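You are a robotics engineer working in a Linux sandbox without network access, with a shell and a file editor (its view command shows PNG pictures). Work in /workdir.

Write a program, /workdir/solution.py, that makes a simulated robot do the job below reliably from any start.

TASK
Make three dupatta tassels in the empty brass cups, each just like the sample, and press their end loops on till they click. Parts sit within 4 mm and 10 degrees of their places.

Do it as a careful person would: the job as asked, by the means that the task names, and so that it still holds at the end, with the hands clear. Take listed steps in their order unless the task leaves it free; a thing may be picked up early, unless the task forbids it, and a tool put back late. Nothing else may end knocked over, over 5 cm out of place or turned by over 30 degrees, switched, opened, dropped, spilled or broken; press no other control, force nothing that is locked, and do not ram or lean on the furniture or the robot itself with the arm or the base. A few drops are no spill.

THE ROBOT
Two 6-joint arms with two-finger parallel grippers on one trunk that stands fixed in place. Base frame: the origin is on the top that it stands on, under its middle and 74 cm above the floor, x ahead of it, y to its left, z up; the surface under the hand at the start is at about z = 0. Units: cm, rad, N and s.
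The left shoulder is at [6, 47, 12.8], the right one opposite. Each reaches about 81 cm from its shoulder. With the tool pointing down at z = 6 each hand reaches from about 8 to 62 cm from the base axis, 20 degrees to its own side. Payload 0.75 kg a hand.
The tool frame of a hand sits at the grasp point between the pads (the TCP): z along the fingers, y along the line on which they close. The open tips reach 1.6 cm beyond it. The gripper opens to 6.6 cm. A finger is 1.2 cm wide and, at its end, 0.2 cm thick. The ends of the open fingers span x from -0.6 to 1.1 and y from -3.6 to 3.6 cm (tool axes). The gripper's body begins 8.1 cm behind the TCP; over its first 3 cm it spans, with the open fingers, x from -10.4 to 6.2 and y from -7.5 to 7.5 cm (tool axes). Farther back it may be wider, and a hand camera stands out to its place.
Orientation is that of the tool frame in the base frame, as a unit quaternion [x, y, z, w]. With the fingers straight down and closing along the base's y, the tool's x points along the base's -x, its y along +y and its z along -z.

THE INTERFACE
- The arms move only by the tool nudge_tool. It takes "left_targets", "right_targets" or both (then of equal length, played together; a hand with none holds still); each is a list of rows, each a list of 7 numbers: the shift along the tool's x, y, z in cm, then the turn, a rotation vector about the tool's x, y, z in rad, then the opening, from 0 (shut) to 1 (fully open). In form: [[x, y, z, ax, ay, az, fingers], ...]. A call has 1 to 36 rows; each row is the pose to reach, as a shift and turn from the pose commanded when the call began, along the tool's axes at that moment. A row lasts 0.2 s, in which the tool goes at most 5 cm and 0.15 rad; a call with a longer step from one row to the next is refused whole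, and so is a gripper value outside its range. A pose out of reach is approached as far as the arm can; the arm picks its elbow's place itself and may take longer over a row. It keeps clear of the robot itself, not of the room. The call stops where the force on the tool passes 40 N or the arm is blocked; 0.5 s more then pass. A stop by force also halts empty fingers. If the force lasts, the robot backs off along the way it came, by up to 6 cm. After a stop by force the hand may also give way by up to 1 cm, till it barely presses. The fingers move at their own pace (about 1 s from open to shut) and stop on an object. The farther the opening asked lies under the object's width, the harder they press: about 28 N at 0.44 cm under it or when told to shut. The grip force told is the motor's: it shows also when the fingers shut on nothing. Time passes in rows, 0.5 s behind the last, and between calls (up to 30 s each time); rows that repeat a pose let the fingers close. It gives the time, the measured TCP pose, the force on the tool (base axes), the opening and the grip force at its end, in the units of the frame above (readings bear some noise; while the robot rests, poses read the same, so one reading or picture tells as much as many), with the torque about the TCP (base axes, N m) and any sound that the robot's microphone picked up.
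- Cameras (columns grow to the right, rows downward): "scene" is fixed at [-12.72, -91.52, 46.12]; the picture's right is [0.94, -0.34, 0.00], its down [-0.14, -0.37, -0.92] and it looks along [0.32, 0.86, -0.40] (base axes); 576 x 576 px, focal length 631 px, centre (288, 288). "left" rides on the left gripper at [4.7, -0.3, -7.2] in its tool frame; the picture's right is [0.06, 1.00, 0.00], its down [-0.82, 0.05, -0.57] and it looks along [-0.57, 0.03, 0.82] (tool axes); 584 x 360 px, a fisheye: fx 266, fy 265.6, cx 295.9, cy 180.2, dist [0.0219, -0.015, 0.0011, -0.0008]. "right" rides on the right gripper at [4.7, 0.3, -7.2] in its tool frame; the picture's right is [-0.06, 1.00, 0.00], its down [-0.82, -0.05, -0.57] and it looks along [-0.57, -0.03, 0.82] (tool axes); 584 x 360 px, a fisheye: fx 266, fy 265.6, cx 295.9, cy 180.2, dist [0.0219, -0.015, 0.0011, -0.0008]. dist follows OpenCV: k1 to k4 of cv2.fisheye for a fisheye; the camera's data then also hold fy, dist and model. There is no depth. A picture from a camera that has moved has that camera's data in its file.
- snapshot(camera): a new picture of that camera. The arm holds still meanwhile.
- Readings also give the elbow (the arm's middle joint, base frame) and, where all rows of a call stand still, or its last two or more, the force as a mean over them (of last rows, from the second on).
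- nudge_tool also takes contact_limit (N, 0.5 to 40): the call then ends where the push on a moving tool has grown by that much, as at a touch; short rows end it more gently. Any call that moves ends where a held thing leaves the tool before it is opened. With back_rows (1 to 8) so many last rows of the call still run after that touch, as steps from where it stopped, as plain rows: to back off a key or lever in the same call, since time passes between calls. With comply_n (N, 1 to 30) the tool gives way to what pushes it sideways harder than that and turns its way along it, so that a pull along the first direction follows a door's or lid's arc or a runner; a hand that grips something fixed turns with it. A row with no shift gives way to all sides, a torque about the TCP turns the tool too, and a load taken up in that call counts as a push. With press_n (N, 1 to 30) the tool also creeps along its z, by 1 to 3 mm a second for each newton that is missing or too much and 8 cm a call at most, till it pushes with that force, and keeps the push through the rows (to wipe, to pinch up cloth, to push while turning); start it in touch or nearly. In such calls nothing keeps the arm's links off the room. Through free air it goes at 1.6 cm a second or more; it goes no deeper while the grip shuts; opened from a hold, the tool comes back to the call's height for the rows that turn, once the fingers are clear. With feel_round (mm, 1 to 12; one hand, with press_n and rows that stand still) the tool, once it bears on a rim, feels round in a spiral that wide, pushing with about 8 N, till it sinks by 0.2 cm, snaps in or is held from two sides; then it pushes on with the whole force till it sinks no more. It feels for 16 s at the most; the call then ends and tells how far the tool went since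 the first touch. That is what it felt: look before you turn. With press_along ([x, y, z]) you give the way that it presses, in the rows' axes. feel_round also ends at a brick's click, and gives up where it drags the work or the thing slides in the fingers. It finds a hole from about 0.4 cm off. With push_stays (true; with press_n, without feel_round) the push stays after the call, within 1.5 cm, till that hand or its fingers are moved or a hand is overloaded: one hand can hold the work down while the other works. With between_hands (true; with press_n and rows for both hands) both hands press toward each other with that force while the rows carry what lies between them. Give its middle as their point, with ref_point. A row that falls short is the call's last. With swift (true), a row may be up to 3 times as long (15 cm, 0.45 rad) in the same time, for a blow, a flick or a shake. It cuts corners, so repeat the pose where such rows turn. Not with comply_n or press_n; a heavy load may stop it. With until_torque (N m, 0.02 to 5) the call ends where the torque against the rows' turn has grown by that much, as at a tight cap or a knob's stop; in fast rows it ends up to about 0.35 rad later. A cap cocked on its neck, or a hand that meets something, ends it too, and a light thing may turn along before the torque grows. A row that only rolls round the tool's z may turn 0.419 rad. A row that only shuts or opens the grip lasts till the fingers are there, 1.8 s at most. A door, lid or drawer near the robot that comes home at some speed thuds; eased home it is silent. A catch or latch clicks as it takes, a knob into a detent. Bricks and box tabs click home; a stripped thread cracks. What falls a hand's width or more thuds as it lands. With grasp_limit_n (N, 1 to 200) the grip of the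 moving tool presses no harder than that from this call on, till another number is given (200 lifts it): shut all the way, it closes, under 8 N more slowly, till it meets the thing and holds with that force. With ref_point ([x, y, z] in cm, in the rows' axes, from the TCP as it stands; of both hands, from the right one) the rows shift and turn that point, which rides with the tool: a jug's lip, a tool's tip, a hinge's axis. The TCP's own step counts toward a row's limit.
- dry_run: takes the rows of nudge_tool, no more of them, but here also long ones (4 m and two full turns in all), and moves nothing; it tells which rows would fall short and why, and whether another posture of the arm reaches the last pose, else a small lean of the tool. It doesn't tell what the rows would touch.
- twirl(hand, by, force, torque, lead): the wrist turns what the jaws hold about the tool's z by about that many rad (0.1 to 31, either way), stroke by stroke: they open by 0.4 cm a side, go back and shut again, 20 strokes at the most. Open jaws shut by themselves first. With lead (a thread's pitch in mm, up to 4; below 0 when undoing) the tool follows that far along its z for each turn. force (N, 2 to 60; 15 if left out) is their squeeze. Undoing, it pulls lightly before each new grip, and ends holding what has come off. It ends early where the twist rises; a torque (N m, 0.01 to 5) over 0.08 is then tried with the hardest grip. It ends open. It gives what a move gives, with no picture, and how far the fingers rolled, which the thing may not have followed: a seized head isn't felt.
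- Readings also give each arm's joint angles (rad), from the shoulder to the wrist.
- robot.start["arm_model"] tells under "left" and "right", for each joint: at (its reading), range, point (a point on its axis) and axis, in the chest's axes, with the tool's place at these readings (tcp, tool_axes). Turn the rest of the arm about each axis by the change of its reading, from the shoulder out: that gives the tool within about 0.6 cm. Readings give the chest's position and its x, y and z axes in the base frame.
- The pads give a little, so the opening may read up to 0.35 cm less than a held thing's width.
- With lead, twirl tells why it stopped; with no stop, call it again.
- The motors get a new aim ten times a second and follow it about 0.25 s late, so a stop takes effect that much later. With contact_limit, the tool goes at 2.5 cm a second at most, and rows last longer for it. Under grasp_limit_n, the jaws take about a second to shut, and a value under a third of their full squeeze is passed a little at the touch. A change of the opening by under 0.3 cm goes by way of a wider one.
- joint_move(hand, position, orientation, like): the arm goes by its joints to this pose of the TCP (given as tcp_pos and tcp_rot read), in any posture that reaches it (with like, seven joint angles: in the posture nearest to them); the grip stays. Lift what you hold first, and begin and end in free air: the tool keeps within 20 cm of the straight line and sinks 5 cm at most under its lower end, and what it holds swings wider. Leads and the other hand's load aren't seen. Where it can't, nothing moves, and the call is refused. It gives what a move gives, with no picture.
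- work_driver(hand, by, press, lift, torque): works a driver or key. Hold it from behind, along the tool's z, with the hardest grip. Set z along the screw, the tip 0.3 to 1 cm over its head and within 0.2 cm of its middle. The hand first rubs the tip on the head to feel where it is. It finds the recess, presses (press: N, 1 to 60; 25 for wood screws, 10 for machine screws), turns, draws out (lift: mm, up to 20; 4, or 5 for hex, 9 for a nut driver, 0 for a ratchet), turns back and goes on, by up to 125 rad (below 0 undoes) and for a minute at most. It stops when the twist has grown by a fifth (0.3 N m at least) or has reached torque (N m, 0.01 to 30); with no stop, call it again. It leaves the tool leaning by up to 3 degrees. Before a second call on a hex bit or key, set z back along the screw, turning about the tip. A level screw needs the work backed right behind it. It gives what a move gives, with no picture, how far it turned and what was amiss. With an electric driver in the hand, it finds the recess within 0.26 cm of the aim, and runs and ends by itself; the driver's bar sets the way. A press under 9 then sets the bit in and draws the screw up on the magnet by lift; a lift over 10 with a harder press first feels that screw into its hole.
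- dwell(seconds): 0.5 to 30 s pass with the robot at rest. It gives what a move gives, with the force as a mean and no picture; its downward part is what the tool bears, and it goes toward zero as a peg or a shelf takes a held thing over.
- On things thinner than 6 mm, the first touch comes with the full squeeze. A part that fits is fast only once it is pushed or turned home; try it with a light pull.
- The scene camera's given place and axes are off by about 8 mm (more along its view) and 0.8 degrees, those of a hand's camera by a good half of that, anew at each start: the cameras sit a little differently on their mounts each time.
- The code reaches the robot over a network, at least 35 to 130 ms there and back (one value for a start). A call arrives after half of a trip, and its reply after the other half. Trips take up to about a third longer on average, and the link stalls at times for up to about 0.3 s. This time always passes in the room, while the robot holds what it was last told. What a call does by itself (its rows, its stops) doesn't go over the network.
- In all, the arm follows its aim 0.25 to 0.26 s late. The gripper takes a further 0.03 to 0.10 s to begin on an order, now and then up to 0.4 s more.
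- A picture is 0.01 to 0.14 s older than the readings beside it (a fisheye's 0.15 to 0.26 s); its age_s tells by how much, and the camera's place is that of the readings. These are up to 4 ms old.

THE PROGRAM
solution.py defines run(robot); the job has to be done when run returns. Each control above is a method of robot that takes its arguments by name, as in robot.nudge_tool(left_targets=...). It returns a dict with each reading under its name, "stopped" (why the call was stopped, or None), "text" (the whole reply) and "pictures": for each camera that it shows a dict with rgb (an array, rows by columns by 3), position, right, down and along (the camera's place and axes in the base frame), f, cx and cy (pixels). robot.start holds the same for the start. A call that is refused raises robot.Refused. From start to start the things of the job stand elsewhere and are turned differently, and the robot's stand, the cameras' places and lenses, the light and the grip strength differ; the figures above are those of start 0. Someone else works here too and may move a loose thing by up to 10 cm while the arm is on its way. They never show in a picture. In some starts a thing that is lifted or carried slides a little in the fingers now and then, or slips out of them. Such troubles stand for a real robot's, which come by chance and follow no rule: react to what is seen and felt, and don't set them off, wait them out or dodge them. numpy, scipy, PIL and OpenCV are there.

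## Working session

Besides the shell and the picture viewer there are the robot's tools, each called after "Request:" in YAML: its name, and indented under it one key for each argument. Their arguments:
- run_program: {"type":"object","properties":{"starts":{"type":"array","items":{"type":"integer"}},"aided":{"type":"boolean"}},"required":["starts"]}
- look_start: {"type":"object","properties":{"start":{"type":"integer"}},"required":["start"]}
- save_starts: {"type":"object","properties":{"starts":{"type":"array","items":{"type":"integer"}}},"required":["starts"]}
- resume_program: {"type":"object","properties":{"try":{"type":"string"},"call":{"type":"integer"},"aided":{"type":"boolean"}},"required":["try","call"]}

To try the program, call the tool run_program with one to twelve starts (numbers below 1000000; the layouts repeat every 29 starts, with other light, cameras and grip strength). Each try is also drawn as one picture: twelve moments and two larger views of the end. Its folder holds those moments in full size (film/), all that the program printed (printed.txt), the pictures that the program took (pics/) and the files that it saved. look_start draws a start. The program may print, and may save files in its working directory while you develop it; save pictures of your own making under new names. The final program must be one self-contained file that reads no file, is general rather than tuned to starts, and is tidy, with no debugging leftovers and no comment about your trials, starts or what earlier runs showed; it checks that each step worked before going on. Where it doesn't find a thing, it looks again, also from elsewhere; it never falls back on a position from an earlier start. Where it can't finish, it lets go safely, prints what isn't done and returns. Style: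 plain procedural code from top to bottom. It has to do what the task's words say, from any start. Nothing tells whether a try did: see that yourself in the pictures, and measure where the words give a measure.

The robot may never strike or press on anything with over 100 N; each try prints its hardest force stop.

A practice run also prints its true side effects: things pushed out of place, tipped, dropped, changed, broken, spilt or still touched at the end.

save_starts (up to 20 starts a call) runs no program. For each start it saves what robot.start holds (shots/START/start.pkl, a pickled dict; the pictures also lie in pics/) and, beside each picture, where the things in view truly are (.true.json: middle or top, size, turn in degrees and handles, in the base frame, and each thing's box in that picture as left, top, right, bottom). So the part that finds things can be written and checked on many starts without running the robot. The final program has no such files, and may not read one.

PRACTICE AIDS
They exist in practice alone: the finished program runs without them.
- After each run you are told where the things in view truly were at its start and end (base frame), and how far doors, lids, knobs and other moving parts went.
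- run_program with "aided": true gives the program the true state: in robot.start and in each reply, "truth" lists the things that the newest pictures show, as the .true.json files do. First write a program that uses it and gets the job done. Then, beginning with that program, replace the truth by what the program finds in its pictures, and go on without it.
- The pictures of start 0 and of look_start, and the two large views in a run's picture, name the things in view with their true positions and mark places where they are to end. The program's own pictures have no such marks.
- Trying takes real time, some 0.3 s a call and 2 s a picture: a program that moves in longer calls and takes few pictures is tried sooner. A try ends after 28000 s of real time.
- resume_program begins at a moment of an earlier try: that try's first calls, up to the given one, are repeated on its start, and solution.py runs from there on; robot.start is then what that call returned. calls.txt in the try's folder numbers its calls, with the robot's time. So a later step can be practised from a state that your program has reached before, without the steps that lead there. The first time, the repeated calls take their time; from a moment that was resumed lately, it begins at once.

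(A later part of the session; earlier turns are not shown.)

```bash
cd /workdir; cat src/c_vision.py
```

```text
# ---------------------------------------------------------------- pictures

def bend(lens, angle):
    k = lens["dist"]
    square = angle * angle
    return 1 + square * (k[0] + square * (k[1] + square * (k[2] + square * k[3])))


def project(lens, points):
    """Pixels of points given in the camera's frame."""
    radius = np.hypot(points[..., 0], points[..., 1]) + 1e-9
    angle = np.arctan2(radius, points[..., 2])
    scale = angle * bend(lens, angle) / radius
    return np.stack([lens["cx"] + lens["f"] * scale * points[..., 0],
                     lens["cy"] + lens["fy"] * scale * points[..., 1]], -1)


def rays(lens, pixels):
    """Directions of pixels in the camera's frame."""
    x, y = (pixels[..., 0] - lens["cx"]) / lens["f"], (pixels[..., 1] - lens["cy"]) / lens["fy"]
    radius = angle = np.hypot(x, y) + 1e-9
    for _ in range(5):
        angle = radius / bend(lens, angle)
    return np.stack([np.sin(angle) * x / radius, np.sin(angle) * y / radius, np.cos(angle)], -1)


def sample(image, pixels):
    grid = pixels.reshape(-1, pixels.shape[-2], 2).astype(np.float32)
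    values = cv2.remap(image, grid, None, cv2.INTER_LINEAR, borderMode=cv2.BORDER_REPLICATE)
    return values.reshape(pixels.shape[:-1] + image.shape[2:])


def place_view(view):
    """Work out where the camera stood, by the calibration as it is now."""
    offset, mount = ARM[view["hand"]]["mount"]
    position, tool, view["joint axes"], view["joint points"] = chain(view["hand"], view["q"] + view["noise"])
    view["tcp"], view["tool"], view["eye"], view["axes"] = position, tool, position + tool @ offset, tool @ mount


def snap(hand):
    """Take a picture with a hand's camera."""
    arm = ARM[hand]
    picture = WORLD["robot"].snapshot(camera=hand)["pictures"][hand]
    view = {"hand": hand, "lens": arm["lens"], "rgb": np.asarray(picture["rgb"]), "q": arm["q"],
            "noise": np.zeros(6), "width": arm["width"], "sights": []}
    place_view(view)
    return view


def local(view, points):
    return (points - view["eye"]) @ view["axes"]


def pixels_of(view, points):
    return project(view["lens"], local(view, points))


def on_plane(view, pixels, height):
    """Where the rays of pixels meet a level plane."""
    direction = rays(view["lens"], pixels) @ view["axes"].T
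    reach = (height - view["eye"][2]) / np.minimum(direction[..., 2], -1e-3)
    return view["eye"] + direction * reach[..., None]


def table_colour(views):
    """The table's colour: the commonest bright, warm tint in the upper part of the pictures."""
    rgb = np.vstack([view["rgb"][4:120:3, 90:-90:3].reshape(-1, 3) for view in views]) + 1.0
    tint = np.log(rgb[:, [0, 2]] / rgb[:, [1]])
    keep = (rgb[:, 1] > 70) & (rgb.max(1) < 250) & (tint[:, 0] - tint[:, 1] > 0.1)
    middle = np.median(tint[keep], 0)
    for _ in range(3):
        middle = np.median(tint[keep & (length(tint - middle) < 0.07)], 0)
    return np.exp([middle[0], 0, middle[1]]).astype(np.float32)


def colours(view):
    """The picture with the table's colour as (1, 1, 1)."""
    if WORLD.get("shown") is not view:
        image = view["rgb"].astype(np.float32) / ARM[view["hand"]]["table colour"]
        coarse = image[::4, ::4].reshape(-1, 3) + 1
        table = coarse[(np.ptp(np.log(coarse), axis=1) < 0.07) & (coarse[:, 1] > 75), 1]
        WORLD["shown"], WORLD["colours"] = view, image / np.float32(np.median(table) if len(table) > 300 else 170)
    return WORLD["colours"]


def in_sight(view, pixels, margin=3):
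    height, width = view["rgb"].shape[:2]
    x, y = pixels[..., 0], pixels[..., 1]
    inside = (x > margin) & (x < width - 1 - margin) & (y > margin) & (y < height - 1 - margin)
    return inside & (np.hypot(x - view["lens"]["cx"], y - view["lens"]["cy"]) < 280)


def behind_fingers(view, pixels, grow=2):
    """Which pixels the hand's own fingers cover."""
    if WORLD.get("masked") is not view:
        offset, mount = ARM[view["hand"]]["mount"]
        mask = np.zeros(view["rgb"].shape[:2], np.uint8)
        for side in (-1, 1):
            corners = FINGERTIP + [0, view["width"] / 2, 0]
            corners[0] += 2.2 * (corners[0] - corners[1])
            corners[3] += 2.0 * (corners[3] - corners[2])
            edge = np.vstack([np.linspace(corners[k], corners[k + 1], 8) for k in range(3)]) * [1, side, 1]
            outline = project(view["lens"], (edge - offset) @ mount)
            far = 300 + 400 * side
            outline = np.vstack([[far, outline[0, 1]], outline, [outline[-1, 0], 500], [far, 500]])
            cv2.fillPoly(mask, [np.round(outline).astype(np.int32)], 1)
        WORLD["masked"], WORLD["finger gap"] = view, cv2.distanceTransform(1 - mask, cv2.DIST_L2, 3)
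    return sample(WORLD["finger gap"], pixels) <= grow


def steepness(image, pixels, normals, reach):
    """Offsets along each normal, and how steeply the image falls there; in colour, how fast it changes."""
    steps = np.arange(-reach - 2, reach + 2.01, 0.25)
    profiles = sample(image, pixels[:, None] + steps[:, None] * normals[:, None])
    fall = -4 * ndimage.gaussian_filter1d(profiles, 3.2, axis=1, order=1)
    return steps, length(fall) if fall.ndim == 3 else fall


def find_edges(image, pixels, normals, reach):
    """Along each normal, the offset of the steepest edge, and its fall a pixel."""
    steps, fall = steepness(image, pixels, normals, reach)
    best = fall[:, 8:-8].argmax(1) + 8
    a, b, c = (fall[np.arange(len(best)), best + k] for k in (-1, 0, 1))
    peak = (b >= a) & (b >= c)
    return steps[best] + 0.25 * np.clip(0.5 * (a - c) / np.minimum(a - 2 * b + c, -1e-9), -1, 1), b * peak


def best_shift(image, pixels, normals, reach):
    """The shift of a whole outline, in pixels, that lays it best onto edges."""
    steps, fall = steepness(image, pixels, normals, reach)
    fall = ndimage.maximum_filter1d(np.sqrt(np.maximum(fall, 0)), 5, axis=1)
    shifts = np.mgrid[-int(reach):int(reach) + 1, -int(reach):int(reach) + 1].reshape(2, -1).T
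    shifts = shifts[length(shifts) <= reach]
    columns = np.round(4 * (shifts @ normals.T - steps[0])).astype(int)
    return shifts[fall[np.arange(len(pixels)), columns].sum(1).argmax()]


def edge_step(rates, offsets, weights, scale, stiffness):
    """Robust least squares step that brings an outline onto its edges, and the misses left."""
    step = np.zeros(rates.shape[1])
    for spread in (3 * scale, 2 * scale, scale, scale):
        w = weights / (1 + ((offsets - rates @ step) / spread) ** 2) ** 2
        step = np.linalg.solve(rates.T @ (rates * w[:, None]) + stiffness, rates.T @ (w * offsets))
    return step, offsets - rates @ step


def pixel_rates(lens, points, normals):
    """How fast outline points move along their normals when they shift in the camera's frame."""
    moved = project(lens, points[:, None] + 1e-3 * np.eye(3)) - project(lens, points)[:, None]
    return np.einsum("nkj,nj->nk", moved, normals) * 1e3


def calibrate_mount(hand, views):
    """Find where the camera truly sits from the outline of the open fingertips."""
    arm = ARM[hand]
    lens, (offset, mount) = arm["lens"], arm["mount"]
    bright = -np.sort([view["rgb"][..., 0] for view in views], 0)[-3].astype(np.float32)
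    points, along = [], []
    for side in (-1, 1):
        corners = (FINGERTIP + [0, np.mean([view["width"] for view in views]) / 2, 0]) * [1, side, 1]
        for k, count in enumerate((10, 8, 12)):
            points.append(corners[k] + (corners[k + 1] - corners[k]) * np.linspace(0.15, 0.85, count)[:, None])
            along.append(np.tile((corners[k + 1] - corners[k]) * side, (count, 1)))
    points, along = (np.vstack(points) - offset) @ mount, np.vstack(along) @ mount
    tangent = unit(project(lens, points + 0.01 * along) - project(lens, points))
    normals = np.c_[-tangent[:, 1], tangent[:, 0]]
    shifts = np.mgrid[-1.2:1.21:0.08, -1.6:1.61:0.08, -2.1:2.11:0.3].reshape(3, -1).T
    pixels, smooth = project(lens, points + shifts[:, None]), cv2.GaussianBlur(bright, (0, 0), 1.5)
    shift = shifts[(sample(smooth, pixels - 3 * normals) - sample(smooth, pixels + 3 * normals)).sum(1).argmax()]
    roll, middle = 0.0, unit(points.mean(0))
    for reach in (4, 3, 2, 2):
        moved = points @ turn(middle * roll).T + shift
        offsets, falls = find_edges(bright, project(lens, moved), normals, reach)
        rates = pixel_rates(lens, moved, normals)
        rates = np.c_[rates, (rates * np.cross(middle, moved)).sum(1)]
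        step, misses = edge_step(rates, offsets, 1.0 * (falls > 6), 0.6, np.diag([1, 1, 1, 100]))
        shift, roll = shift + step[:3], roll + step[3]
    if np.mean((abs(misses) < 1) & (falls > 6)) < 0.7:
        raise Trouble(f"the {hand} camera does not show its fingertips")
    mount = mount @ turn(-middle * roll)
    arm["mount"] = (offset - mount @ shift, mount)


def silhouette(lens, profile, foot, axis, count=40):
    """Points on the outline of a round, convex thing, their pixels and outward normals."""
    across = unit(np.cross(axis, foot + 1e-3))
    angle = np.arange(48)[:, None] * np.pi / 24
    ring = 1.0012 * (np.cos(angle) * across + np.sin(angle) * np.cross(axis, across))
    points = (foot + profile[:, 1, None, None] * axis + profile[:, 0, None, None] * ring).reshape(-1, 3)
    hull = cv2.convexHull(project(lens, points).astype(np.float32), returnPoints=False).ravel()
    points = points[np.r_[hull, hull[0]]]
    run = np.r_[0, np.cumsum(length(np.diff(project(lens, points), axis=0)))]
    spots = (np.arange(count) + np.array([[0.5], [0.25], [0.75]])) * run[-1] / count
    points = np.stack([np.interp(spots, run, points[:, k]) for k in range(3)], -1)
    pixels, before, after = project(lens, points)
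    normals = unit((after - before)[:, ::-1] * [1, -1])
    return points[0], pixels, normals * np.sign((normals * (pixels - pixels.mean(0))).sum())


def tinted(view, kind):
    """The picture in the form that brings out a thing's outline. A pearl may be lighter or darker than the ground."""
    if kind == "pearl":
        return np.sqrt(colours(view) + 0.03) @ np.float32([[2.4, 0, 0], [-2.4, -2.1, 0.6], [0, 2.1, 0]])
    return colours(view) @ np.float32(TINT[kind])


def middle_of(kind):
    return SHAPE[kind][-1, 1] / 2


def resting(kind, axis):
    """How high a part's middle is above the ground when it rests with that axis."""
    radius, height = SHAPE[kind].T
    return (radius * length(axis[:2]) + (middle_of(kind) - height) * axis[2]).max()


def fit_outline(view, kind, foot, axis=UP, reach=4.0, hidden=-1.0, lean=1e-4):
    """Fit a thing's outline near where it is expected. Gives a sight: its middle in the camera's frame.

    The thing is covered up to the height `hidden`, and its axis may be off by about the angle `lean`."""
    lens, image, profile, lift = view["lens"], tinted(view, kind), SHAPE[kind], middle_of(kind)
    middle, axis = local(view, foot + lift * axis), axis @ view["axes"]
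    skipped = UNSEEN.get(kind, (99, 99))
    for span in (None, 3.5, 2.5, 2.0, 1.5):
        count = 80 if length(middle) < 13 else 40
        points, pixels, normals = silhouette(lens, profile, middle - lift * axis, axis, count)
        height = (points - middle) @ axis + lift
        shown = in_sight(view, pixels) & (height > hidden) & ((height < skipped[0]) | (height > skipped[1]))
        shown &= ~behind_fingers(view, pixels, 1)
        if shown.sum() < 12:
            return None
        if span is None:
            shift = best_shift(image, pixels[shown], normals[shown], reach)
            middle = rays(lens, project(lens, middle) + shift) * length(middle)
            continue
        offsets, falls = find_edges(image, pixels, normals, span)
        weights = shown * np.clip(falls / max(np.median(falls[shown]), 0.01), 0, 1) ** 2
        rates, ray = pixel_rates(lens, points, normals), unit(middle)
        size = profile[:, 0].max() * lens["f"] / length(middle)
        stiffness = np.diag([1e-2] * 3 + [lean ** -2] * 3)
        stiffness[:3, :3] += np.outer(ray, ray) * (40 / length(middle)) ** 2
        step, misses = edge_step(np.c_[rates, np.cross(points - middle, rates)], offsets, weights,
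                                 0.5 + 0.015 * size, stiffness)
        middle, axis = middle + step[:3], turn(step[3:]) @ axis
    good = shown & (abs(misses) < 0.7 + 0.6 * (kind == "pearl") + 0.02 * size) & (falls > 0.012)
    grasp = rates[good].T @ rates[good] * 2 / len(good) / (0.25 + 0.004 * size) ** 2
    spread = np.linalg.inv(grasp + 1e-3 * np.eye(3)) + np.outer(ray, ray) * (0.4 * length(middle) / size) ** 2
    inside = sample(colours(view), pixels[shown] - 0.3 * size * normals[shown])
    return {"kind": kind, "middle": middle, "lift": lift, "axis": axis, "size": size, "pixels": pixels,
            "normals": normals, "weight": np.linalg.cholesky(np.linalg.inv(spread)).T,
            "match": good.sum() / shown.sum(), "shown": shown.mean(), "tints": np.median(tints(inside), 1)}


def ground_at(view, sight, height):
    """Foot of a sighted thing, if it stands at that height."""
    return on_plane(view, project(view["lens"], sight["middle"]), height + sight["lift"]) - UP * sight["lift"]


def size_error(view, sight, height):
    """By how much a sighted thing looks too large to stand at that height, as a logarithm."""
    middle = ground_at(view, sight, height) + UP * sight["lift"]
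    return np.log(length(middle - view["eye"]) / length(sight["middle"]))


def tints(rgb):
    """Redness, blueness and brightness as logarithms; all are 0 on the table."""
    log = np.log(np.maximum(rgb, 0) + 0.03)
    return log[..., 0] - log[..., 1], log[..., 2] - log[..., 1], log[..., 1]


def grounds(rgb):
    """Which colours are the table's and which the tray's."""
    red, blue, bright = tints(rgb)
    return (abs(red) < 0.08) & (abs(blue) < 0.14), (red < -0.06) & (red > -0.35) & (blue > 0.14) & (bright < -0.15)


def blobs(view, mask, height):
    """Patches of a mask as (place on a level plane, width in cm)."""
    count, labels, stats, centres = cv2.connectedComponentsWithStats(mask.astype(np.uint8))
    found = []
    for k in range(1, count):
        if stats[k, 4] >= 14 and in_sight(view, centres[k]):
            place = on_plane(view, centres[k], height)
            distance = length(place - view["eye"])
            if distance < 62 and view["eye"][2] - height > 0.3 * distance:
                found.append((place, 2 * np.sqrt(stats[k, 4] / np.pi) * distance / view["lens"]["f"]))
    return found


def spot_parts(view):
    """Sights of all small parts that stand on the table or the tray."""
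    image = colours(view)
    red, blue, bright = tints(cv2.GaussianBlur(image, (0, 0), 0.8))
    gold = (blue < -0.25) & (red < 0.3)
    masks = [(("bead",), (red < -0.42) & (blue < 0.4) & (bright > -1.4)), (("cap", "loop"), gold)]
    masks += [(("pearl",), (blue > 0.06) & (abs(red + 0.06) < 0.13) & (bright + blue > least)) for least in (-0.05, 0.2)]
    sights = []
    for kinds, mask in masks:
        mask = cv2.morphologyEx(mask.astype(np.uint8), cv2.MORPH_CLOSE, np.ones((3, 3), np.uint8))
        for place, width in blobs(view, mask, 1.0):
            for kind in kinds:
                if 0.55 < width / (2 * SHAPE[kind][:, 0].max()) < (1.7 if kind == "loop" else 1.3):
                    foot = on_plane(view, pixels_of(view, place), 0.2 + middle_of(kind) + 0.25 * (kind == "loop"))
                    foot[2] = 0.2
                    sight = check_part(view, fit_outline(view, kind, foot, reach=2.5 + 60 / length(place - view["eye"])))
                    if sight and all(length(unit(sight["middle"]) - unit(other["middle"])) * length(sight["middle"]) > 1
                                     for other in sights):
                        sights.append(sight)
    return sights


def check_part(view, sight):
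    """Keep a sight only if outline, size and surroundings are those of a part standing free."""
    if not sight or sight["shown"] < 0.6 or sight["match"] < 0.6:
        return None
    foot = ground_at(view, sight, 0.2)
    if abs(size_error(view, sight, 0.2)) > 0.1 + 1.0 / sight["size"]:
        return None
    image, pixels = colours(view), sight["pixels"]
    around = pixels + sight["normals"] * (3 + 0.25 * sight["size"])
    table, tray = grounds(sample(image, around)[in_sight(view, around, 0) & ~behind_fingers(view, around)])
    if len(table) < 12 or np.mean(table | tray) < 0.5:
        return None
    sight["floor"] = TRAY_FLOOR * (tray.sum() > table.sum())
    sight["bright"] = np.percentile(tints(sample(image, 0.6 * pixels + 0.4 * pixels.mean(0)))[2], 40)
    if sight["kind"] == "cap" and sight["bright"] > -0.2:
        spare = fit_outline(view, "spare", foot - UP * 0.3)
        if spare and spare["match"] >= sight["match"]:
            return {**sight, **spare}
    return sight


def fit_rim(view, foot):
    """Sight of an empty cup near a place, by its bright rim round the dark hollow; or None."""
    shifts = np.mgrid[-0.8:0.81:0.04, -0.8:0.81:0.04, :1].reshape(3, -1).T
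    ring = np.array([level(angle) for angle in np.arange(36) * np.pi / 18])
    top = np.r_[foot[:2], CUP_RIM - 0.05]
    rim = top + np.array([1.25, 1.55, 1.85])[:, None, None] * ring
    pixels = pixels_of(view, rim)
    covered = ndimage.maximum_filter1d(tints(sample(colours(view), pixels))[0].max(0), 3, mode="wrap") > 0.45
    shown = (in_sight(view, pixels, 6) & ~behind_fingers(view, pixels, 6)).all(0) & ~covered
    if shown.sum() < 12:
        return None
    gold = np.sqrt(np.clip(colours(view) @ np.float32([0, 1.5, -1]), 0, 1))
    inner, middle, outer = sample(gold, pixels_of(view, rim[:, None, shown] + shifts[:, None]))
    score = (middle - 0.6 * inner - 0.4 * outer).mean(1)
    if score.max() < 0.09:
        return None
    best = np.maximum(score - score.max() + 0.02, 0)
    middle = local(view, top + best @ shifts / best.sum())
    weight = (np.eye(3) - 0.99 * np.outer(unit(middle), unit(middle))) * view["lens"]["f"] / (0.6 * length(middle))
    return {"kind": "cup", "middle": middle, "lift": top[2] - CUP_FLOOR, "weight": weight, "match": score.max()}


def find_hole(view, sight, axes):
    """Of some axes, the one along which a bead's dark hole lies in its bright end, and how plainly."""
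    middle, top = sight["middle"], sight["lift"]
    axes = axes[(unit(middle + top * axes) * axes).sum(1) < -0.3]
    if not len(axes):
        return sight["axis"], 0.0
    image = np.log(cv2.GaussianBlur(colours(view)[..., 1], (0, 0), 0.6) + 0.05)
    across, angle = unit(np.cross(axes, middle + 1e-3)), np.arange(12)[:, None] * np.pi / 6
    ring = np.cos(angle) * across[:, None] + np.sin(angle) * np.cross(axes, across)[:, None]
    core, bore, end = (sample(image, project(view["lens"], middle + height * axes[:, None] + radius * ring))
                       for radius, height in ((0.06, top - 0.15), (0.15, top - 0.15), (0.45, top)))
    score = np.sort(end, 1)[:, :6].mean(1) - (core + bore).mean(1) / 2
    weights = np.maximum(score - score.max() + 0.15 * abs(score.max()) + 0.01, 0) * (axes @ axes[score.argmax()] > 0.97)
    return unit(weights @ axes), score.max()


def find_ring(view, sight):
    """The heading of the plane in which a loop's ring lies, and how plain the ring is."""
    middle, axis, scale = sight["middle"], sight["axis"], view["lens"]["f"] / length(sight["middle"])
    gold = cv2.GaussianBlur(np.clip(-2.5 * tints(colours(view))[1], 0, 1), (0, 0), 0.06 * scale) - 0.5
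    cv2.fillConvexPoly(gold, np.round(sight["pixels"]).astype(np.int32), 0)
    side, spin = unit(np.cross(axis, middle + 1e-3)), np.arange(45)[:, None] * np.pi / 45
    across, angle = np.cos(spin) * side + np.sin(spin) * np.cross(axis, side), np.arange(25)[:, None] * np.pi / 12
    ring = project(view["lens"], middle + (RING_HEIGHT - sight["lift"] + RING_RADIUS * np.cos(angle)) * axis
                   + RING_RADIUS * np.sin(angle) * across[:, None])
    score = (sample(gold, ring[:, 1:]) * (length(np.diff(ring, axis=1)) / scale + 0.05)).sum(1)
    x, y, _ = view["axes"] @ across[score.argmax()]
    return np.arctan2(y, x), score.max()


def fit_pose(view, kind, middle, axis):
    """Like fit_outline, for a held thing that may have turned about its middle."""
    lift = middle_of(kind)
    if kind in ("tassel", "cap"):
        sights = []
        for start in [axis, *(axis + 0.3 * level(k * np.pi / 2) @ swing(UP, axis).T for k in range(4))]:
            sights.append(fit_outline(view, kind, middle - lift * unit(start), unit(start), reach=14, lean=0.2))
            if sights[0] and sights[0]["match"] > 0.82:
                break
        return max(filter(None, sights), key=lambda sight: sight["match"] + 0.05 * (sight is sights[0]), default=None)
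    sight = fit_outline(view, kind, middle - lift * axis, axis, reach=16)
    if sight and kind == "loop":
        middle = view["eye"] + view["axes"] @ sight["middle"]
        axes = [turn(view["tool"][:, 1] * angle) @ axis for angle in np.linspace(-0.7, 0.7, 21)]
        sights = filter(None, (fit_outline(view, kind, middle - lift * new, new) for new in axes))
        return max(sights, key=lambda sight: sight["match"] + find_ring(view, sight)[1], default=None)
    for spread in (0.6, 0.15) if sight else ():
        new, score = find_hole(view, sight, directions(sight["axis"], spread, 0.03))
        foot = view["eye"] + view["axes"] @ (sight["middle"] - lift * new)
        turned = score > 0.15 and fit_outline(view, kind, foot, view["axes"] @ new)
        if turned and turned["match"] > sight["match"] - 0.15:
            sight = turned
    return sight


def likeness(view):
    """How golden and how red each pixel is, from 0 to 1."""
    red, blue, _ = tints(cv2.GaussianBlur(colours(view), (0, 0), 0.7))
    return np.clip((-blue - 0.1) / 0.25, 0, 1) * (red < 0.45), np.clip((red - 0.2) / 0.3, 0, 1)


def fit_colour(view, images, kind, middle, axis, reach):
    """How well a tassel or brass part in some pose covers its colour within `reach` cm, and at which pixel."""
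    gold, body = images[0], images[kind == "tassel"]
    foot, scale = middle - middle_of(kind) * axis, view["lens"]["f"] / length(middle - view["eye"])
    points, edge, normals = silhouette(view["lens"], SHAPE[kind], local(view, foot), axis @ view["axes"])
    height, skipped = (points - local(view, foot)) @ (axis @ view["axes"]), UNSEEN.get(kind, (99, 99))
    keep = (height < skipped[0] + 0.1) | (height > skipped[1])
    edge, margin = edge[keep], normals[keep] * (0.8 + 0.06 * scale)
    shifts = np.mgrid[-12:13, -12:13].reshape(2, -1).T[:, None] * scale * reach / 12
    score = (sample(body, edge - margin + shifts) - sample(body, edge + margin + shifts)).mean(1)
    if kind == "tassel":
        neck_and_pin = pixels_of(view, foot + np.r_[4.6, 4.9, 5.2, 7:12][:, None] * axis)
        score = 0.75 * score + 0.25 * sample(gold, neck_and_pin + shifts).mean(1)
    if kind == "loop":
        angle = np.linspace(-2, 2, 11)[:, None]
        rings = [foot + (RING_HEIGHT + RING_RADIUS * np.cos(angle)) * axis
                 + RING_RADIUS * np.sin(angle) * (swing(UP, axis) @ level(k * np.pi / 6)) for k in range(6)]
        score = 0.65 * score + 0.35 * np.max([sample(gold, pixels_of(view, ring) + shifts).mean(1) for ring in rings], 0)
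    return score.max(), pixels_of(view, middle) + shifts[score.argmax(), 0]


def fit_rest(views, kind, place, floor, reach):
    """Of the ways a tassel or brass part can rest near a place, the one that suits the views: score, middle, axis."""
    images, options = [likeness(view) for view in views], []
    axes = [UP] + [turn(level(heading) * np.radians(lean)) @ UP for lean in RESTS[kind]
                   for heading in np.radians(np.arange(0, 360 if lean < 180 else 1, 7.5))]
    for axis in axes:
        middle = np.r_[place[:2], floor + resting(kind, axis)]
        fits = [fit_colour(view, image, kind, middle, axis, reach) for view, image in zip(views, images)]
        places = [on_plane(view, pixel, middle[2]) for view, (_, pixel) in zip(views, fits)]
        options.append((np.mean([score for score, _ in fits]), np.median(places, 0), axis))
    return max(options, key=lambda option: option[0])


def find_tip(view, guess, top):
    """Where a standing tassel's pin ends, near a guess; or None. The pin is bare from the height `top` up."""
    end_height = guess[2] + 0.1
    across = unit(np.cross(guess - view["eye"], UP))
    sides, heights = np.arange(-1.2, 1.21, 0.025), np.arange(max(top, guess[2] - 3), end_height + 1.2, 0.05)
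    pixels = pixels_of(view, guess * [1, 1, 0] + sides[:, None] * across + heights[:, None, None] * UP)
    strip = ndimage.uniform_filter1d(sample(tinted(view, "cap"), pixels), 7, axis=1)
    ridge = strip - np.maximum(np.roll(strip, 12, 1), np.roll(strip, -12, 1))
    ridge[~in_sight(view, pixels)] = 0
    rows, best = np.arange(len(heights)), (0, None)
    for lean in np.arange(-0.1, 0.101, 0.01):
        columns = np.arange(22, len(sides) - 22) + np.round(lean * (heights - end_height) / 0.025).astype(int)[:, None]
        scores = np.cumsum(np.clip(ridge[rows[:, None], columns], 0, 0.25) - 0.05, 0)
        end, k = np.unravel_index(scores.argmax(), scores.shape)
        if scores[end, k] > best[0]:
            best = (scores[end, k], end, columns[:, k])
    if best[0] < 0.5 or best[1] < 6:
        return None
    _, end, columns = best
    near = rows[max(end - 24, 0):end - 2]
    window = np.maximum(ridge[near[:, None], columns[near, None] + np.arange(-8, 9)], 0).sum(0) + 1e-6
    side = sides[columns[end]] + 0.025 * (window ** 2 @ np.arange(-8, 9)) / (window ** 2).sum()
    fall = -ndimage.gaussian_filter1d(strip[rows, columns], 2.0, order=1)
    end += fall[end - 6:end + 7].argmax() - 6
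    tip = guess * [1, 1, 0] + side * across + heights[end] * UP
    return np.r_[on_plane(view, pixels_of(view, tip), end_height)[:2], guess[2]]
```

```bash
cd /workdir; cat src/d_map.py src/e_plan.py
```

```text
# ---------------------------------------------------------------- map and calibration

def new_mark(kind, foot, floor):
    """A thing on the map; its floor is the height it stands at.

    Of a part that lies, both tell where it would stand if it were turned upright about its middle."""
    MARKS.append({"kind": kind, "foot": np.array(foot, float), "floor": floor, "axis": UP, "there": True})
    return MARKS[-1]


def foot_of(mark):
    """Where the lower end of a part is, however it lies."""
    return mark["foot"] + middle_of(mark["kind"]) * (UP - mark["axis"])


def adjust(rounds=2):
    """Fit both arms' errors, the readings' noise and the things' places to all sights."""
    views = [view for view in VIEWS if any("mark" in sight for sight in view["sights"])]
    marks = list({id(s["mark"]): s["mark"] for view in views for s in view["sights"] if "mark" in s}.values())
    size = len(ERROR_SPREAD)
    first_mark = 2 * size + 6 * len(views)
    column = {id(mark): first_mark + 3 * k for k, mark in enumerate(marks)}
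    for _ in range(rounds):
        values, rows, columns, misses = [], [], [], []
        for k, view in enumerate(views):
            place_view(view)
            sights = [sight for sight in view["sights"] if "mark" in sight]
            points = np.array([s["mark"]["foot"] + UP * s["lift"] for s in sights])
            weight = np.array([s["weight"] for s in sights])
            miss = np.einsum("nij,nj->ni", weight, np.array([s["middle"] for s in sights]) - local(view, points))
            trust = 1 / np.sqrt(1 + (miss ** 2).sum(1) / 12)
            spins = np.vstack([np.eye(3)[:2], view["joint axes"], view["tool"].T])
            hubs = np.vstack([view["joint points"][[0, 0]], view["joint points"], [view["tcp"]] * 3])
            swing = np.cross(spins, points[:, None] - hubs)
            plain, own = np.tile(np.eye(3), (len(sights), 1, 1)), np.tile(view["tool"].T, (len(sights), 1, 1))
            rates = np.concatenate([-plain, -swing[:, :8], -own, -swing[:, 8:], -swing[:, 2:8], plain], 1)
            rates = np.einsum("nij,nkj->nik", weight @ view["axes"].T * trust[:, None, None], rates)
            shared = np.r_[HANDS.index(view["hand"]) * size + np.arange(size), 2 * size + 6 * k + np.arange(6)]
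            where = np.array([np.r_[shared, column[id(s["mark"])] + np.arange(3)] for s in sights])
            rows.append(np.repeat(sum(map(len, misses)) + np.arange(miss.size), where.shape[1]))
            columns.append(np.repeat(where, 3, 0).ravel())
            values.append(rates.ravel())
            misses.append((miss * trust[:, None]).ravel())
        firmness = [ERROR_SPREAD ** -2] * 2 + [JOINT_NOISE ** -2] * len(views)
        pull = [-ARM[hand]["errors"] for hand in HANDS] + [-view["noise"] for view in views]
        for mark in marks:
            drop = mark["floor"] - mark["foot"][2]
            firmness.append([1e-2, 1e-2, 1 / (0.02 ** 2 + (drop / 3) ** 2)])
            pull.append(UP * drop)
        firmness, pull, misses = np.concatenate(firmness), np.concatenate(pull), np.concatenate(misses)
        rates = sparse.csr_matrix((np.concatenate(values), (np.concatenate(rows), np.concatenate(columns))),
                                  (len(misses), len(pull)))
        step = splu((rates.T @ rates + sparse.diags(firmness)).tocsc()).solve(rates.T @ misses + firmness * pull)
        for k, hand in enumerate(HANDS):
            ARM[hand]["errors"] = ARM[hand]["errors"] + step[k * size:(k + 1) * size]
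        for k, view in enumerate(views):
            view["noise"] = view["noise"] + step[2 * size + 6 * k:][:6]
        for mark in marks:
            mark["foot"] = mark["foot"] + step[column[id(mark)]:][:3]
    for view in VIEWS:
        place_view(view)


def gather(views, gate):
    """Group sights of one kind that lie within the gate of each other into marks."""
    MARKS.clear()
    loose = [(view, sight, ground_at(view, sight, sight["floor"])) for view in views for sight in view["sights"]]
    for _, sight, _ in loose:
        sight.pop("mark", None)
    while loose:
        places = np.array([place[:2] for _, _, place in loose])
        kinds = np.array([sight["kind"] for _, sight, _ in loose])
        gaps = length(places[:, None] - places) + 99 * (kinds[:, None] != kinds)
        seed = np.maximum(1 - (gaps / gate) ** 2, 0).sum(1).argmax()
        group = {}
        for k in np.argsort(gaps[seed]):
            if gaps[seed, k] < gate:
                group.setdefault(id(loose[k][0]), k)
        if len(group) < 2:
            break
        members = [loose[k] for k in group.values()]
        floor = np.median([sight["floor"] for _, sight, _ in members] + [members[0][1]["floor"]] * (1 - len(group) % 2))
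        foot = np.r_[np.mean([place[:2] for _, _, place in members], 0), floor]
        if all(length(mark["foot"] - foot) > 1.6 for mark in MARKS):
            mark = new_mark(str(kinds[seed]), foot, floor)
            mark["count"] = len(members)
            for _, sight, _ in members:
                sight["mark"] = mark
        loose = [item for k, item in enumerate(loose) if k not in group.values()]


def mosaic(views, height):
    """A level plane as the views agree on it: their median colour in each cell."""
    size = TABLE[1] - TABLE[0]
    coarse = np.mgrid[:size[0], :size[1], :1].reshape(3, *size).transpose(1, 2, 0) + np.r_[TABLE[0] + 0.5, height]
    layers = np.empty((*size * CELLS, 3, len(views)), np.uint8)
    for k, view in enumerate(views):
        pixels = pixels_of(view, coarse).astype(np.float32)
        clear = in_sight(view, pixels) & ~behind_fingers(view, pixels, 5) & (length(coarse - view["eye"]) < 58)
        layer = np.clip(128 * sample(colours(view), cv2.resize(pixels, None, fx=CELLS, fy=CELLS)), 0, 254)
        layer[cv2.resize(clear.astype(np.uint8), None, fx=CELLS, fy=CELLS) == 0] = 255
        layers[..., k] = layer
    layers.sort(kind="stable")
    count = (layers[..., :1, :] < 255).sum(-1, keepdims=True, dtype=np.int16)
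    middle = np.take_along_axis(layers, (count - 1) // 2, -1)[..., 0]
    return np.where(count[..., 0] > 0, middle / np.float32(128), np.float32(1))


def cell_place(cell, height):
    return np.r_[TABLE[0] + (np.array(cell) + 0.5) / CELLS, height]


def cell_of(place):
    """A place as a point of a mosaic, the way OpenCV counts."""
    return np.round((place[:2] - TABLE[0]) * CELLS).astype(int)[::-1].tolist()


def ring_mean(image, inner, outer):
    """Mean of a mosaic over a ring round each cell."""
    reach = int(outer * CELLS) + 1
    radius = np.hypot(*np.mgrid[-reach:reach + 1, -reach:reach + 1]) / CELLS
    kernel = ((radius >= inner) & (radius <= outer)).astype(np.float32)
    return cv2.filter2D(image, -1, kernel / kernel.sum())


def row_of_three(score, spacing, height):
    """The three evenly spaced places in a line whose lowest score is highest, and that score."""
    best = (-np.inf, None)
    for heading in np.radians(np.arange(0, 180, 1.5)):
        step = spacing * level(heading)
        row = score
        for side in (-1, 1):
            move = np.c_[np.eye(2), side * CELLS * step[1::-1]]
            row = np.minimum(row, cv2.warpAffine(score, move, score.shape[::-1]))
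        if row.max() > best[0]:
            middle = cell_place(np.unravel_index(row.argmax(), row.shape), height)
            best = (row.max(), [middle - step, middle, middle + step])
    return best


def sight_mark(views, mark):
    """Tie the mark of a cup or a tassel to all views that show it well."""
    for view in views:
        distance = length(mark["foot"] - view["eye"])
        if mark["kind"] == "cup":
            sight = distance < 40 and view["eye"][2] - CUP_RIM > 0.5 * distance and fit_rim(view, mark["foot"])
        else:
            sight = distance < 45 and fit_outline(view, "tassel", mark["foot"], reach=3 + 130 / distance, hidden=2.2)
        if sight and (mark["kind"] == "cup" or sight["match"] > 0.55):
            view["sights"].append({**sight, "mark": mark})


def find_cups(views):
    """Feet of the three empty cups."""
    image = mosaic(views, CUP_RIM)
    gold = 1.5 * image[..., 1] - image[..., 2]
    rim = ring_mean(gold, 1.35, 1.7)
    score, feet = row_of_three(np.minimum(rim - ring_mean(gold, 0, 1.0), rim - ring_mean(gold, 2.1, 2.6)),
                               CUP_SPACING, CUP_FLOOR)
    note("  cups", score)
    if score < 0.05:
        raise Trouble("the three empty cups were not found")
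    return feet


def red_columns(views):
    """How much each cell looks like a standing tassel."""
    scores = []
    for height in (4.0, 7.0):
        red = np.clip(tints(mosaic(views, height))[0], 0, 0.7)
        scores.append(ring_mean(red, 0, 0.7) - 0.7 * ring_mean(red, 2.2, 3.2))
    return np.minimum(*scores)


def find_rack(red):
    """Feet of the three tassels in their rack."""
    score, feet = row_of_three(red, RACK_SPACING, RACK_FLOOR)
    note("  rack", score)
    if score < 0.2:
        raise Trouble("the three tassels were not found")
    return feet


def find_sample(views, red):
    """Foot of the sample: the tassel that has a large bead on it."""
    teal = np.clip(-tints(mosaic(views, SEAT["bead"] + middle_of("bead")))[0], 0, 0.7)
    score = np.minimum(red, ring_mean(teal, 0, 0.8))
    note("  sample", score.max())
    if score.max() < 0.15:
        raise Trouble("the sample was not found")
    return cell_place(np.unravel_index(score.argmax(), score.shape), CUP_FLOOR)


def disc(radius):
    return cv2.getStructuringElement(cv2.MORPH_ELLIPSE, (2 * round(radius * CELLS) + 1,) * 2)


def patches(mask, radius):
    """Outlines of the patches of a mosaic's mask that hold a disc of that radius."""
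    mask = cv2.morphologyEx(mask.astype(np.uint8), cv2.MORPH_OPEN, disc(radius))
    return cv2.findContours(mask, cv2.RETR_EXTERNAL, cv2.CHAIN_APPROX_SIMPLE)[0]


def map_clutter(views):
    """For each of a few heights, how far each cell is from clutter that high: tray rim, small things, basket."""
    image = mosaic(views, 1.0)
    red, blue, bright = tints(image)
    rim, small, basket = np.zeros((3, *red.shape), np.uint8)
    cv2.drawContours(small, patches((abs(red + 0.05) > 0.3) | (blue < -0.25) | (bright < -1.0), 0.5), -1, 1, -1)
    for mark in MARKS:
        if mark["there"] and mark["kind"] in LAYERS[1:]:
            cv2.circle(small, cell_of(mark["foot"]), 9, 0, -1)
    bluish = grounds(image)[1].astype(np.uint8)
    for x, y, radius, _ in TRUNK:
        cv2.circle(bluish, cell_of([x, y]), int(CELLS * (radius + 1)), 0, -1)
    for tray in sorted(patches(bluish, 1.5), key=cv2.contourArea)[-1:]:
        WORLD["tray"] = cv2.boxPoints(cv2.minAreaRect(tray))
        cv2.polylines(rim, [np.round(WORLD["tray"]).astype(np.int32)], True, 1, 2)
    red, blue, bright = tints(cv2.GaussianBlur(image, (0, 0), 2))
    wicker = cv2.morphologyEx((red - blue > 0.13).astype(np.uint8), cv2.MORPH_CLOSE, disc(1.0))
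    pieces = [piece for piece in patches(wicker, 1.0) if cv2.arcLength(piece, True) > 70 * CELLS]
    for piece in pieces:
        cv2.fillConvexPoly(basket, cv2.convexHull(piece), 1)
    masks = {1.3: rim, 2.8: small, 9.5: cv2.dilate(basket, disc(1.0)), 16.5: cv2.erode(basket, disc(2.5))}
    return {top: cv2.distanceTransform(1 - mask, cv2.DIST_L2, 5) / CELLS for top, mask in masks.items()}


def floor_at(place):
    """The height of what a part would rest on at a place: the cups' block, the tray or the table."""
    if min(length(place[:2] - [x, y]) - radius for x, y, radius, top in WORLD["block"] if top == BLOCK_TOP) < -0.5:
        return BLOCK_TOP
    return TRAY_FLOOR * ("tray" in WORLD and cv2.pointPolygonTest(WORLD["tray"], cell_of(place), False) > 0)


# ---------------------------------------------------------------- keeping clear

def cylinders(kind, foot, axis=UP):
    """A thing as upright cylinders: x, y, radius, top."""
    if kind == "tassel" and axis[2] < 0.9:
        return [[*(foot + along * axis)[:2], 1.3, foot[2] + 4.6] for along in (-2.2, 0, 2.2)]
    if kind == "tassel":
        return [[*foot[:2], 1.25, foot[2] + SHAPE[kind][-1, 1]], [*foot[:2], 0.3, foot[2] + PIN_TIP]]
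    return [[*foot[:2], SHAPE[kind][:, 0].max() + 0.1 * (kind == "loop"), foot[2] + TALL[kind]]]


def obstacles(around=None):
    """All slender things on the map, but for those at one place."""
    things = list(WORLD["fixtures"])
    for mark in MARKS:
        if mark["there"] and (around is None or length(mark["foot"][:2] - around[:2]) > 1.2):
            things += cylinders(mark["kind"], mark["foot"], mark["axis"])
    return np.array(things)


def gaps_to(things, centres):
    """How far points are from the nearest obstacle."""
    cells = np.clip(((centres[..., :2] - TABLE[0]) * CELLS).astype(int), 0, (TABLE[1] - TABLE[0]) * CELLS - 1)
    apart = [length(centres[..., None, :2] - things[:, :2]) - things[:, 2]]
    apart += [distance[cells[..., :1], cells[..., 1:]] for distance in WORLD["clutter"].values()]
    apart, above = np.concatenate(apart, -1), centres[..., 2:] - np.r_[things[:, 3], list(WORLD["clutter"])]
    return np.where(above > 0, np.hypot(np.maximum(apart, 0), above), apart).min(-1)


def clearance(poses, width, things, load=None):
    """For each pose, how near the hand and its load come to an obstacle."""
    finger = FINGER_BALLS + [0, width / 2, 0, 0]
    balls = [finger, finger * [1, -1, 1, 1], HAND_BALLS]
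    if load:
        heights = np.arange(0.6, min(TALL[load["kind"]], 7), 1.2)[:, None]
        balls.append(np.c_[load["foot"] + heights * load["axis"], 0 * heights + 1.4])
    balls = np.vstack(balls)
    centres = np.array([position + balls[:, :3] @ axes.T for position, axes in poses])
    body = slice(2 * len(finger), 2 * len(finger) + len(HAND_BALLS))
    gaps = gaps_to(things, centres)
    gaps[:, body] = np.minimum(gaps[:, body], centres[:, body, 2])
    return (gaps - balls[:, 3]).min(1)


def forearm_clearance(hand, goals, things):
    """For each posture, how near the forearm comes to an obstacle."""
    joints = np.array([chain(hand, q)[3] for q in goals])
    return gaps_to(things, np.linspace(joints[:, 4], joints[:, 2], 10, axis=1)).min(1) - FOREARM_RADIUS


def raised(hand, q, height):
    """Joint angles of the same attitude higher up, drawn in toward the base where the reach ends."""
    position, axes = chain(hand, q)[:2]
    if position[2] < height:
        for back in range(0, 30, 3):
            above = solve(hand, np.r_[position[:2], height] - back * level(bearing(hand, position)[0]), axes, q)
            if above is not None and above[2] > STRETCHED:
                return [above]
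    return []


def travel(hand, position, axes):
    """Bring the hand to a pose by the shortest of a few ways that keeps clear of everything."""
    arm, things = ARM[hand], obstacles()
    goal = solve(hand, position, axes)
    if goal is None:
        raise Trouble(f"the {hand} hand cannot reach {np.round(position, 1)}")
    middle = solve(hand, *post(hand, np.degrees(arm["q"][0] + goal[0]) / 2, 32, 28, 0, 15))
    ways = []
    for first in (0, 14, 21, 27):
        for last in (0, 14, 21, 27):
            for between in ([], [middle])[:1 + (first == last)]:
                stops = [arm["q"], *raised(hand, arm["q"], first), *between, *raised(hand, goal, last), goal]
                path = joint_path(hand, stops, 2.0)
                poses = [chain(hand, q)[:2] for q in path]
                gaps = np.minimum(clearance(poses, arm["width"], things, arm["load"]), forearm_clearance(hand, path, things))
                ends = np.minimum(np.arange(len(gaps)), np.arange(len(gaps))[::-1])
                wanted = np.minimum(1.0 + 0.5 * ends, 3.0)
                low = np.maximum(min(8, position[2], poses[0][0][2]) - np.array([p[2] for p, _ in poses]), 0)
                ways.append((20 * (np.maximum(wanted - gaps, 0) ** 2 + low ** 2).sum() + len(gaps), gaps.min(), stops))
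    cost, gap, stops = min(ways, key=lambda way: way[0])
    note("travel", hand, round(cost), round(gap, 1), len(stops))
    drive(hand, joint_path(hand, stops, 3.5))


def held(kind, tilt):
    """How a part sits in the fingers: its foot and axis in the tool frame."""
    height, tips, _ = HOLD[kind]
    axis = np.array([-np.sin(tilt), 0, -np.cos(tilt)])
    x = 0.35 + 0.7 * np.sin(tilt) * (kind == "cap")
    z = FINGERTIP[1, 2] - (height - tips - (FINGERTIP[1, 0] - x) * np.sin(tilt)) / np.cos(tilt)
    return {"kind": kind, "tilt": tilt, "foot": np.array([x, 0, z]) - height * axis, "axis": axis}


def held_lying(mark, heading, tilt):
    """How a part that lies sits in the fingers, whose tips stay clear of the ground."""
    kind, height = mark["kind"], HOLD[mark["kind"]][0]
    axis = attitude(heading, tilt).T @ mark["axis"]
    depth = min(resting(kind, mark["axis"]) + (height - middle_of(kind)) * mark["axis"][2] - 0.22, 0.9)
    z = max(z + ((x - 0.4) * np.sin(tilt) - depth) / np.cos(tilt) for x, _, z in FINGERTIP[1:3])
    return {"kind": kind, "tilt": tilt, "foot": np.array([0.4, 0, z]) - height * axis, "axis": axis}


def carrying(load, foot, heading):
    """The tool's pose that stands its load upright with the foot at a place."""
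    axes = attitude(heading, load["tilt"])
    axes = swing(axes @ load["axis"], UP) @ axes
    return foot - axes @ load["foot"], axes


def stand_off(position, axes):
    """A pose drawn back from a grasp, from which the camera shows the part."""
    return position + 4 * UP - 5 * axes[:, 2], axes


def opening(kind):
    return HOLD[kind][2] + 1.3


def rate_pose(hand, kind, position, axes, rise, things):
    """How well a hand can work at a pose, rise from it and draw back: (merit, room), or None."""
    ends, goals = [position + rise * UP, stand_off(position, axes)[0]], [None]
    for place in ends + [position]:
        goals.append(solve(hand, place, axes, goals[-1]))
        if goals[-1] is None or goals[-1][2] < 0.45 or goals[-1][4] < 0.3:
            return None
    poses = [(position + t * (end - position), axes) for end in ends for t in (0, 0.12, 0.25, 0.5, 0.75, 1)]
    room = min(clearance(poses, opening(kind), things).min(), forearm_clearance(hand, goals[1:], things).min())
    stretch = max(STRETCHED - min(q[2] for q in goals[1:]), 0)
    return min(room, 1.2) + 0.05 * min(room, 3) - 3 * stretch, room


def stance(hand, load, foot, rise, things, heading):
    """How well a hand can hold a load upright at a place: (merit, room, heading), or None."""
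    swivel = wrap(heading - bearing(hand, foot)[0])
    rating = abs(swivel) < 2 and rate_pose(hand, load["kind"], *carrying(load, foot, heading), rise, things)
    return (rating[0] - 0.25 * abs(swivel - WORLD["habit"][1]), rating[1], heading) if rating else None


def straddles(heading, ring):
    """Whether fingers with that heading pass on either side of a loop's ring, so that they can't catch in it."""
    return ring is None or abs(np.cos(heading - ring)) > 0.64


def rise_over(kind):
    """How far above its seat a part is held before it is set on."""
    return 4.0 if kind == "tassel" else CUP_FLOOR + PIN_TIP + 2.5 - SEAT[kind]


def nearby(foot, extra=()):
    """The obstacles that an arm with its hand at a place could meet."""
    things = np.vstack([obstacles(foot), *extra])
    return things[(length(things[:, :2] - foot[:2]) < 28) | (things[:, 3] > 12)]


def best_stances(kind, foot, rise, extra=(), ring=None):
    """For each hand and tilt that can hold a part at a place, the best stance."""
    things, found = nearby(foot, extra), {}
    for hand in HANDS:
        for tilt in TILTS:
            for swivel in SWIVELS:
                merit, heading = found.get((hand, tilt), (-np.inf,))[0], bearing(hand, foot)[0] + swivel
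                if merit < 1.3 - 0.25 * abs(swivel - WORLD["habit"][1]) and straddles(heading, ring):
                    option = stance(hand, held(kind, tilt), foot, rise, things, heading)
                    if option and option[0] > merit:
                        found[hand, tilt] = option
    return found


def turning_stances(mark, foot, ways):
    """Like best_stances for both ends of a move that turns a loop's ring along the row of cups, as the sample's is."""
    takes, gives, here, there = {}, {}, nearby(mark["foot"]), nearby(foot)
    for hand, tilt in ways:
        load, pairs = held("loop", tilt), []
        for heading in bearing(hand, foot)[0] + SWIVELS[:13]:
            give = straddles(heading, WORLD["row"]) and stance(hand, load, foot, rise_over("loop"), there, heading)
            for half in (0, np.pi) if give else ():
                pairs.append((stance(hand, load, mark["foot"], 3.5, here, heading + mark["ring"] - WORLD["row"] + half), give))
        pairs = [pair for pair in pairs if pair[0]]
        if pairs:
            takes[hand, tilt], gives[hand, tilt] = max(pairs, key=lambda pair: pair[0][0] + pair[1][0])
    return takes, gives


def best_way(takes, gives):
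    """Of the hands and tilts that suit both ends of a move, the best, as (merit, room, hand, tilt)."""
    ways = [(takes[way][0] + gives[way][0] - 1.2 * abs(way[1] - WORLD["habit"][0]), min(takes[way][1], gives[way][1]), *way)
            for way in takes if way in gives]
    return max(ways, default=(-9, -9, None, None))
```

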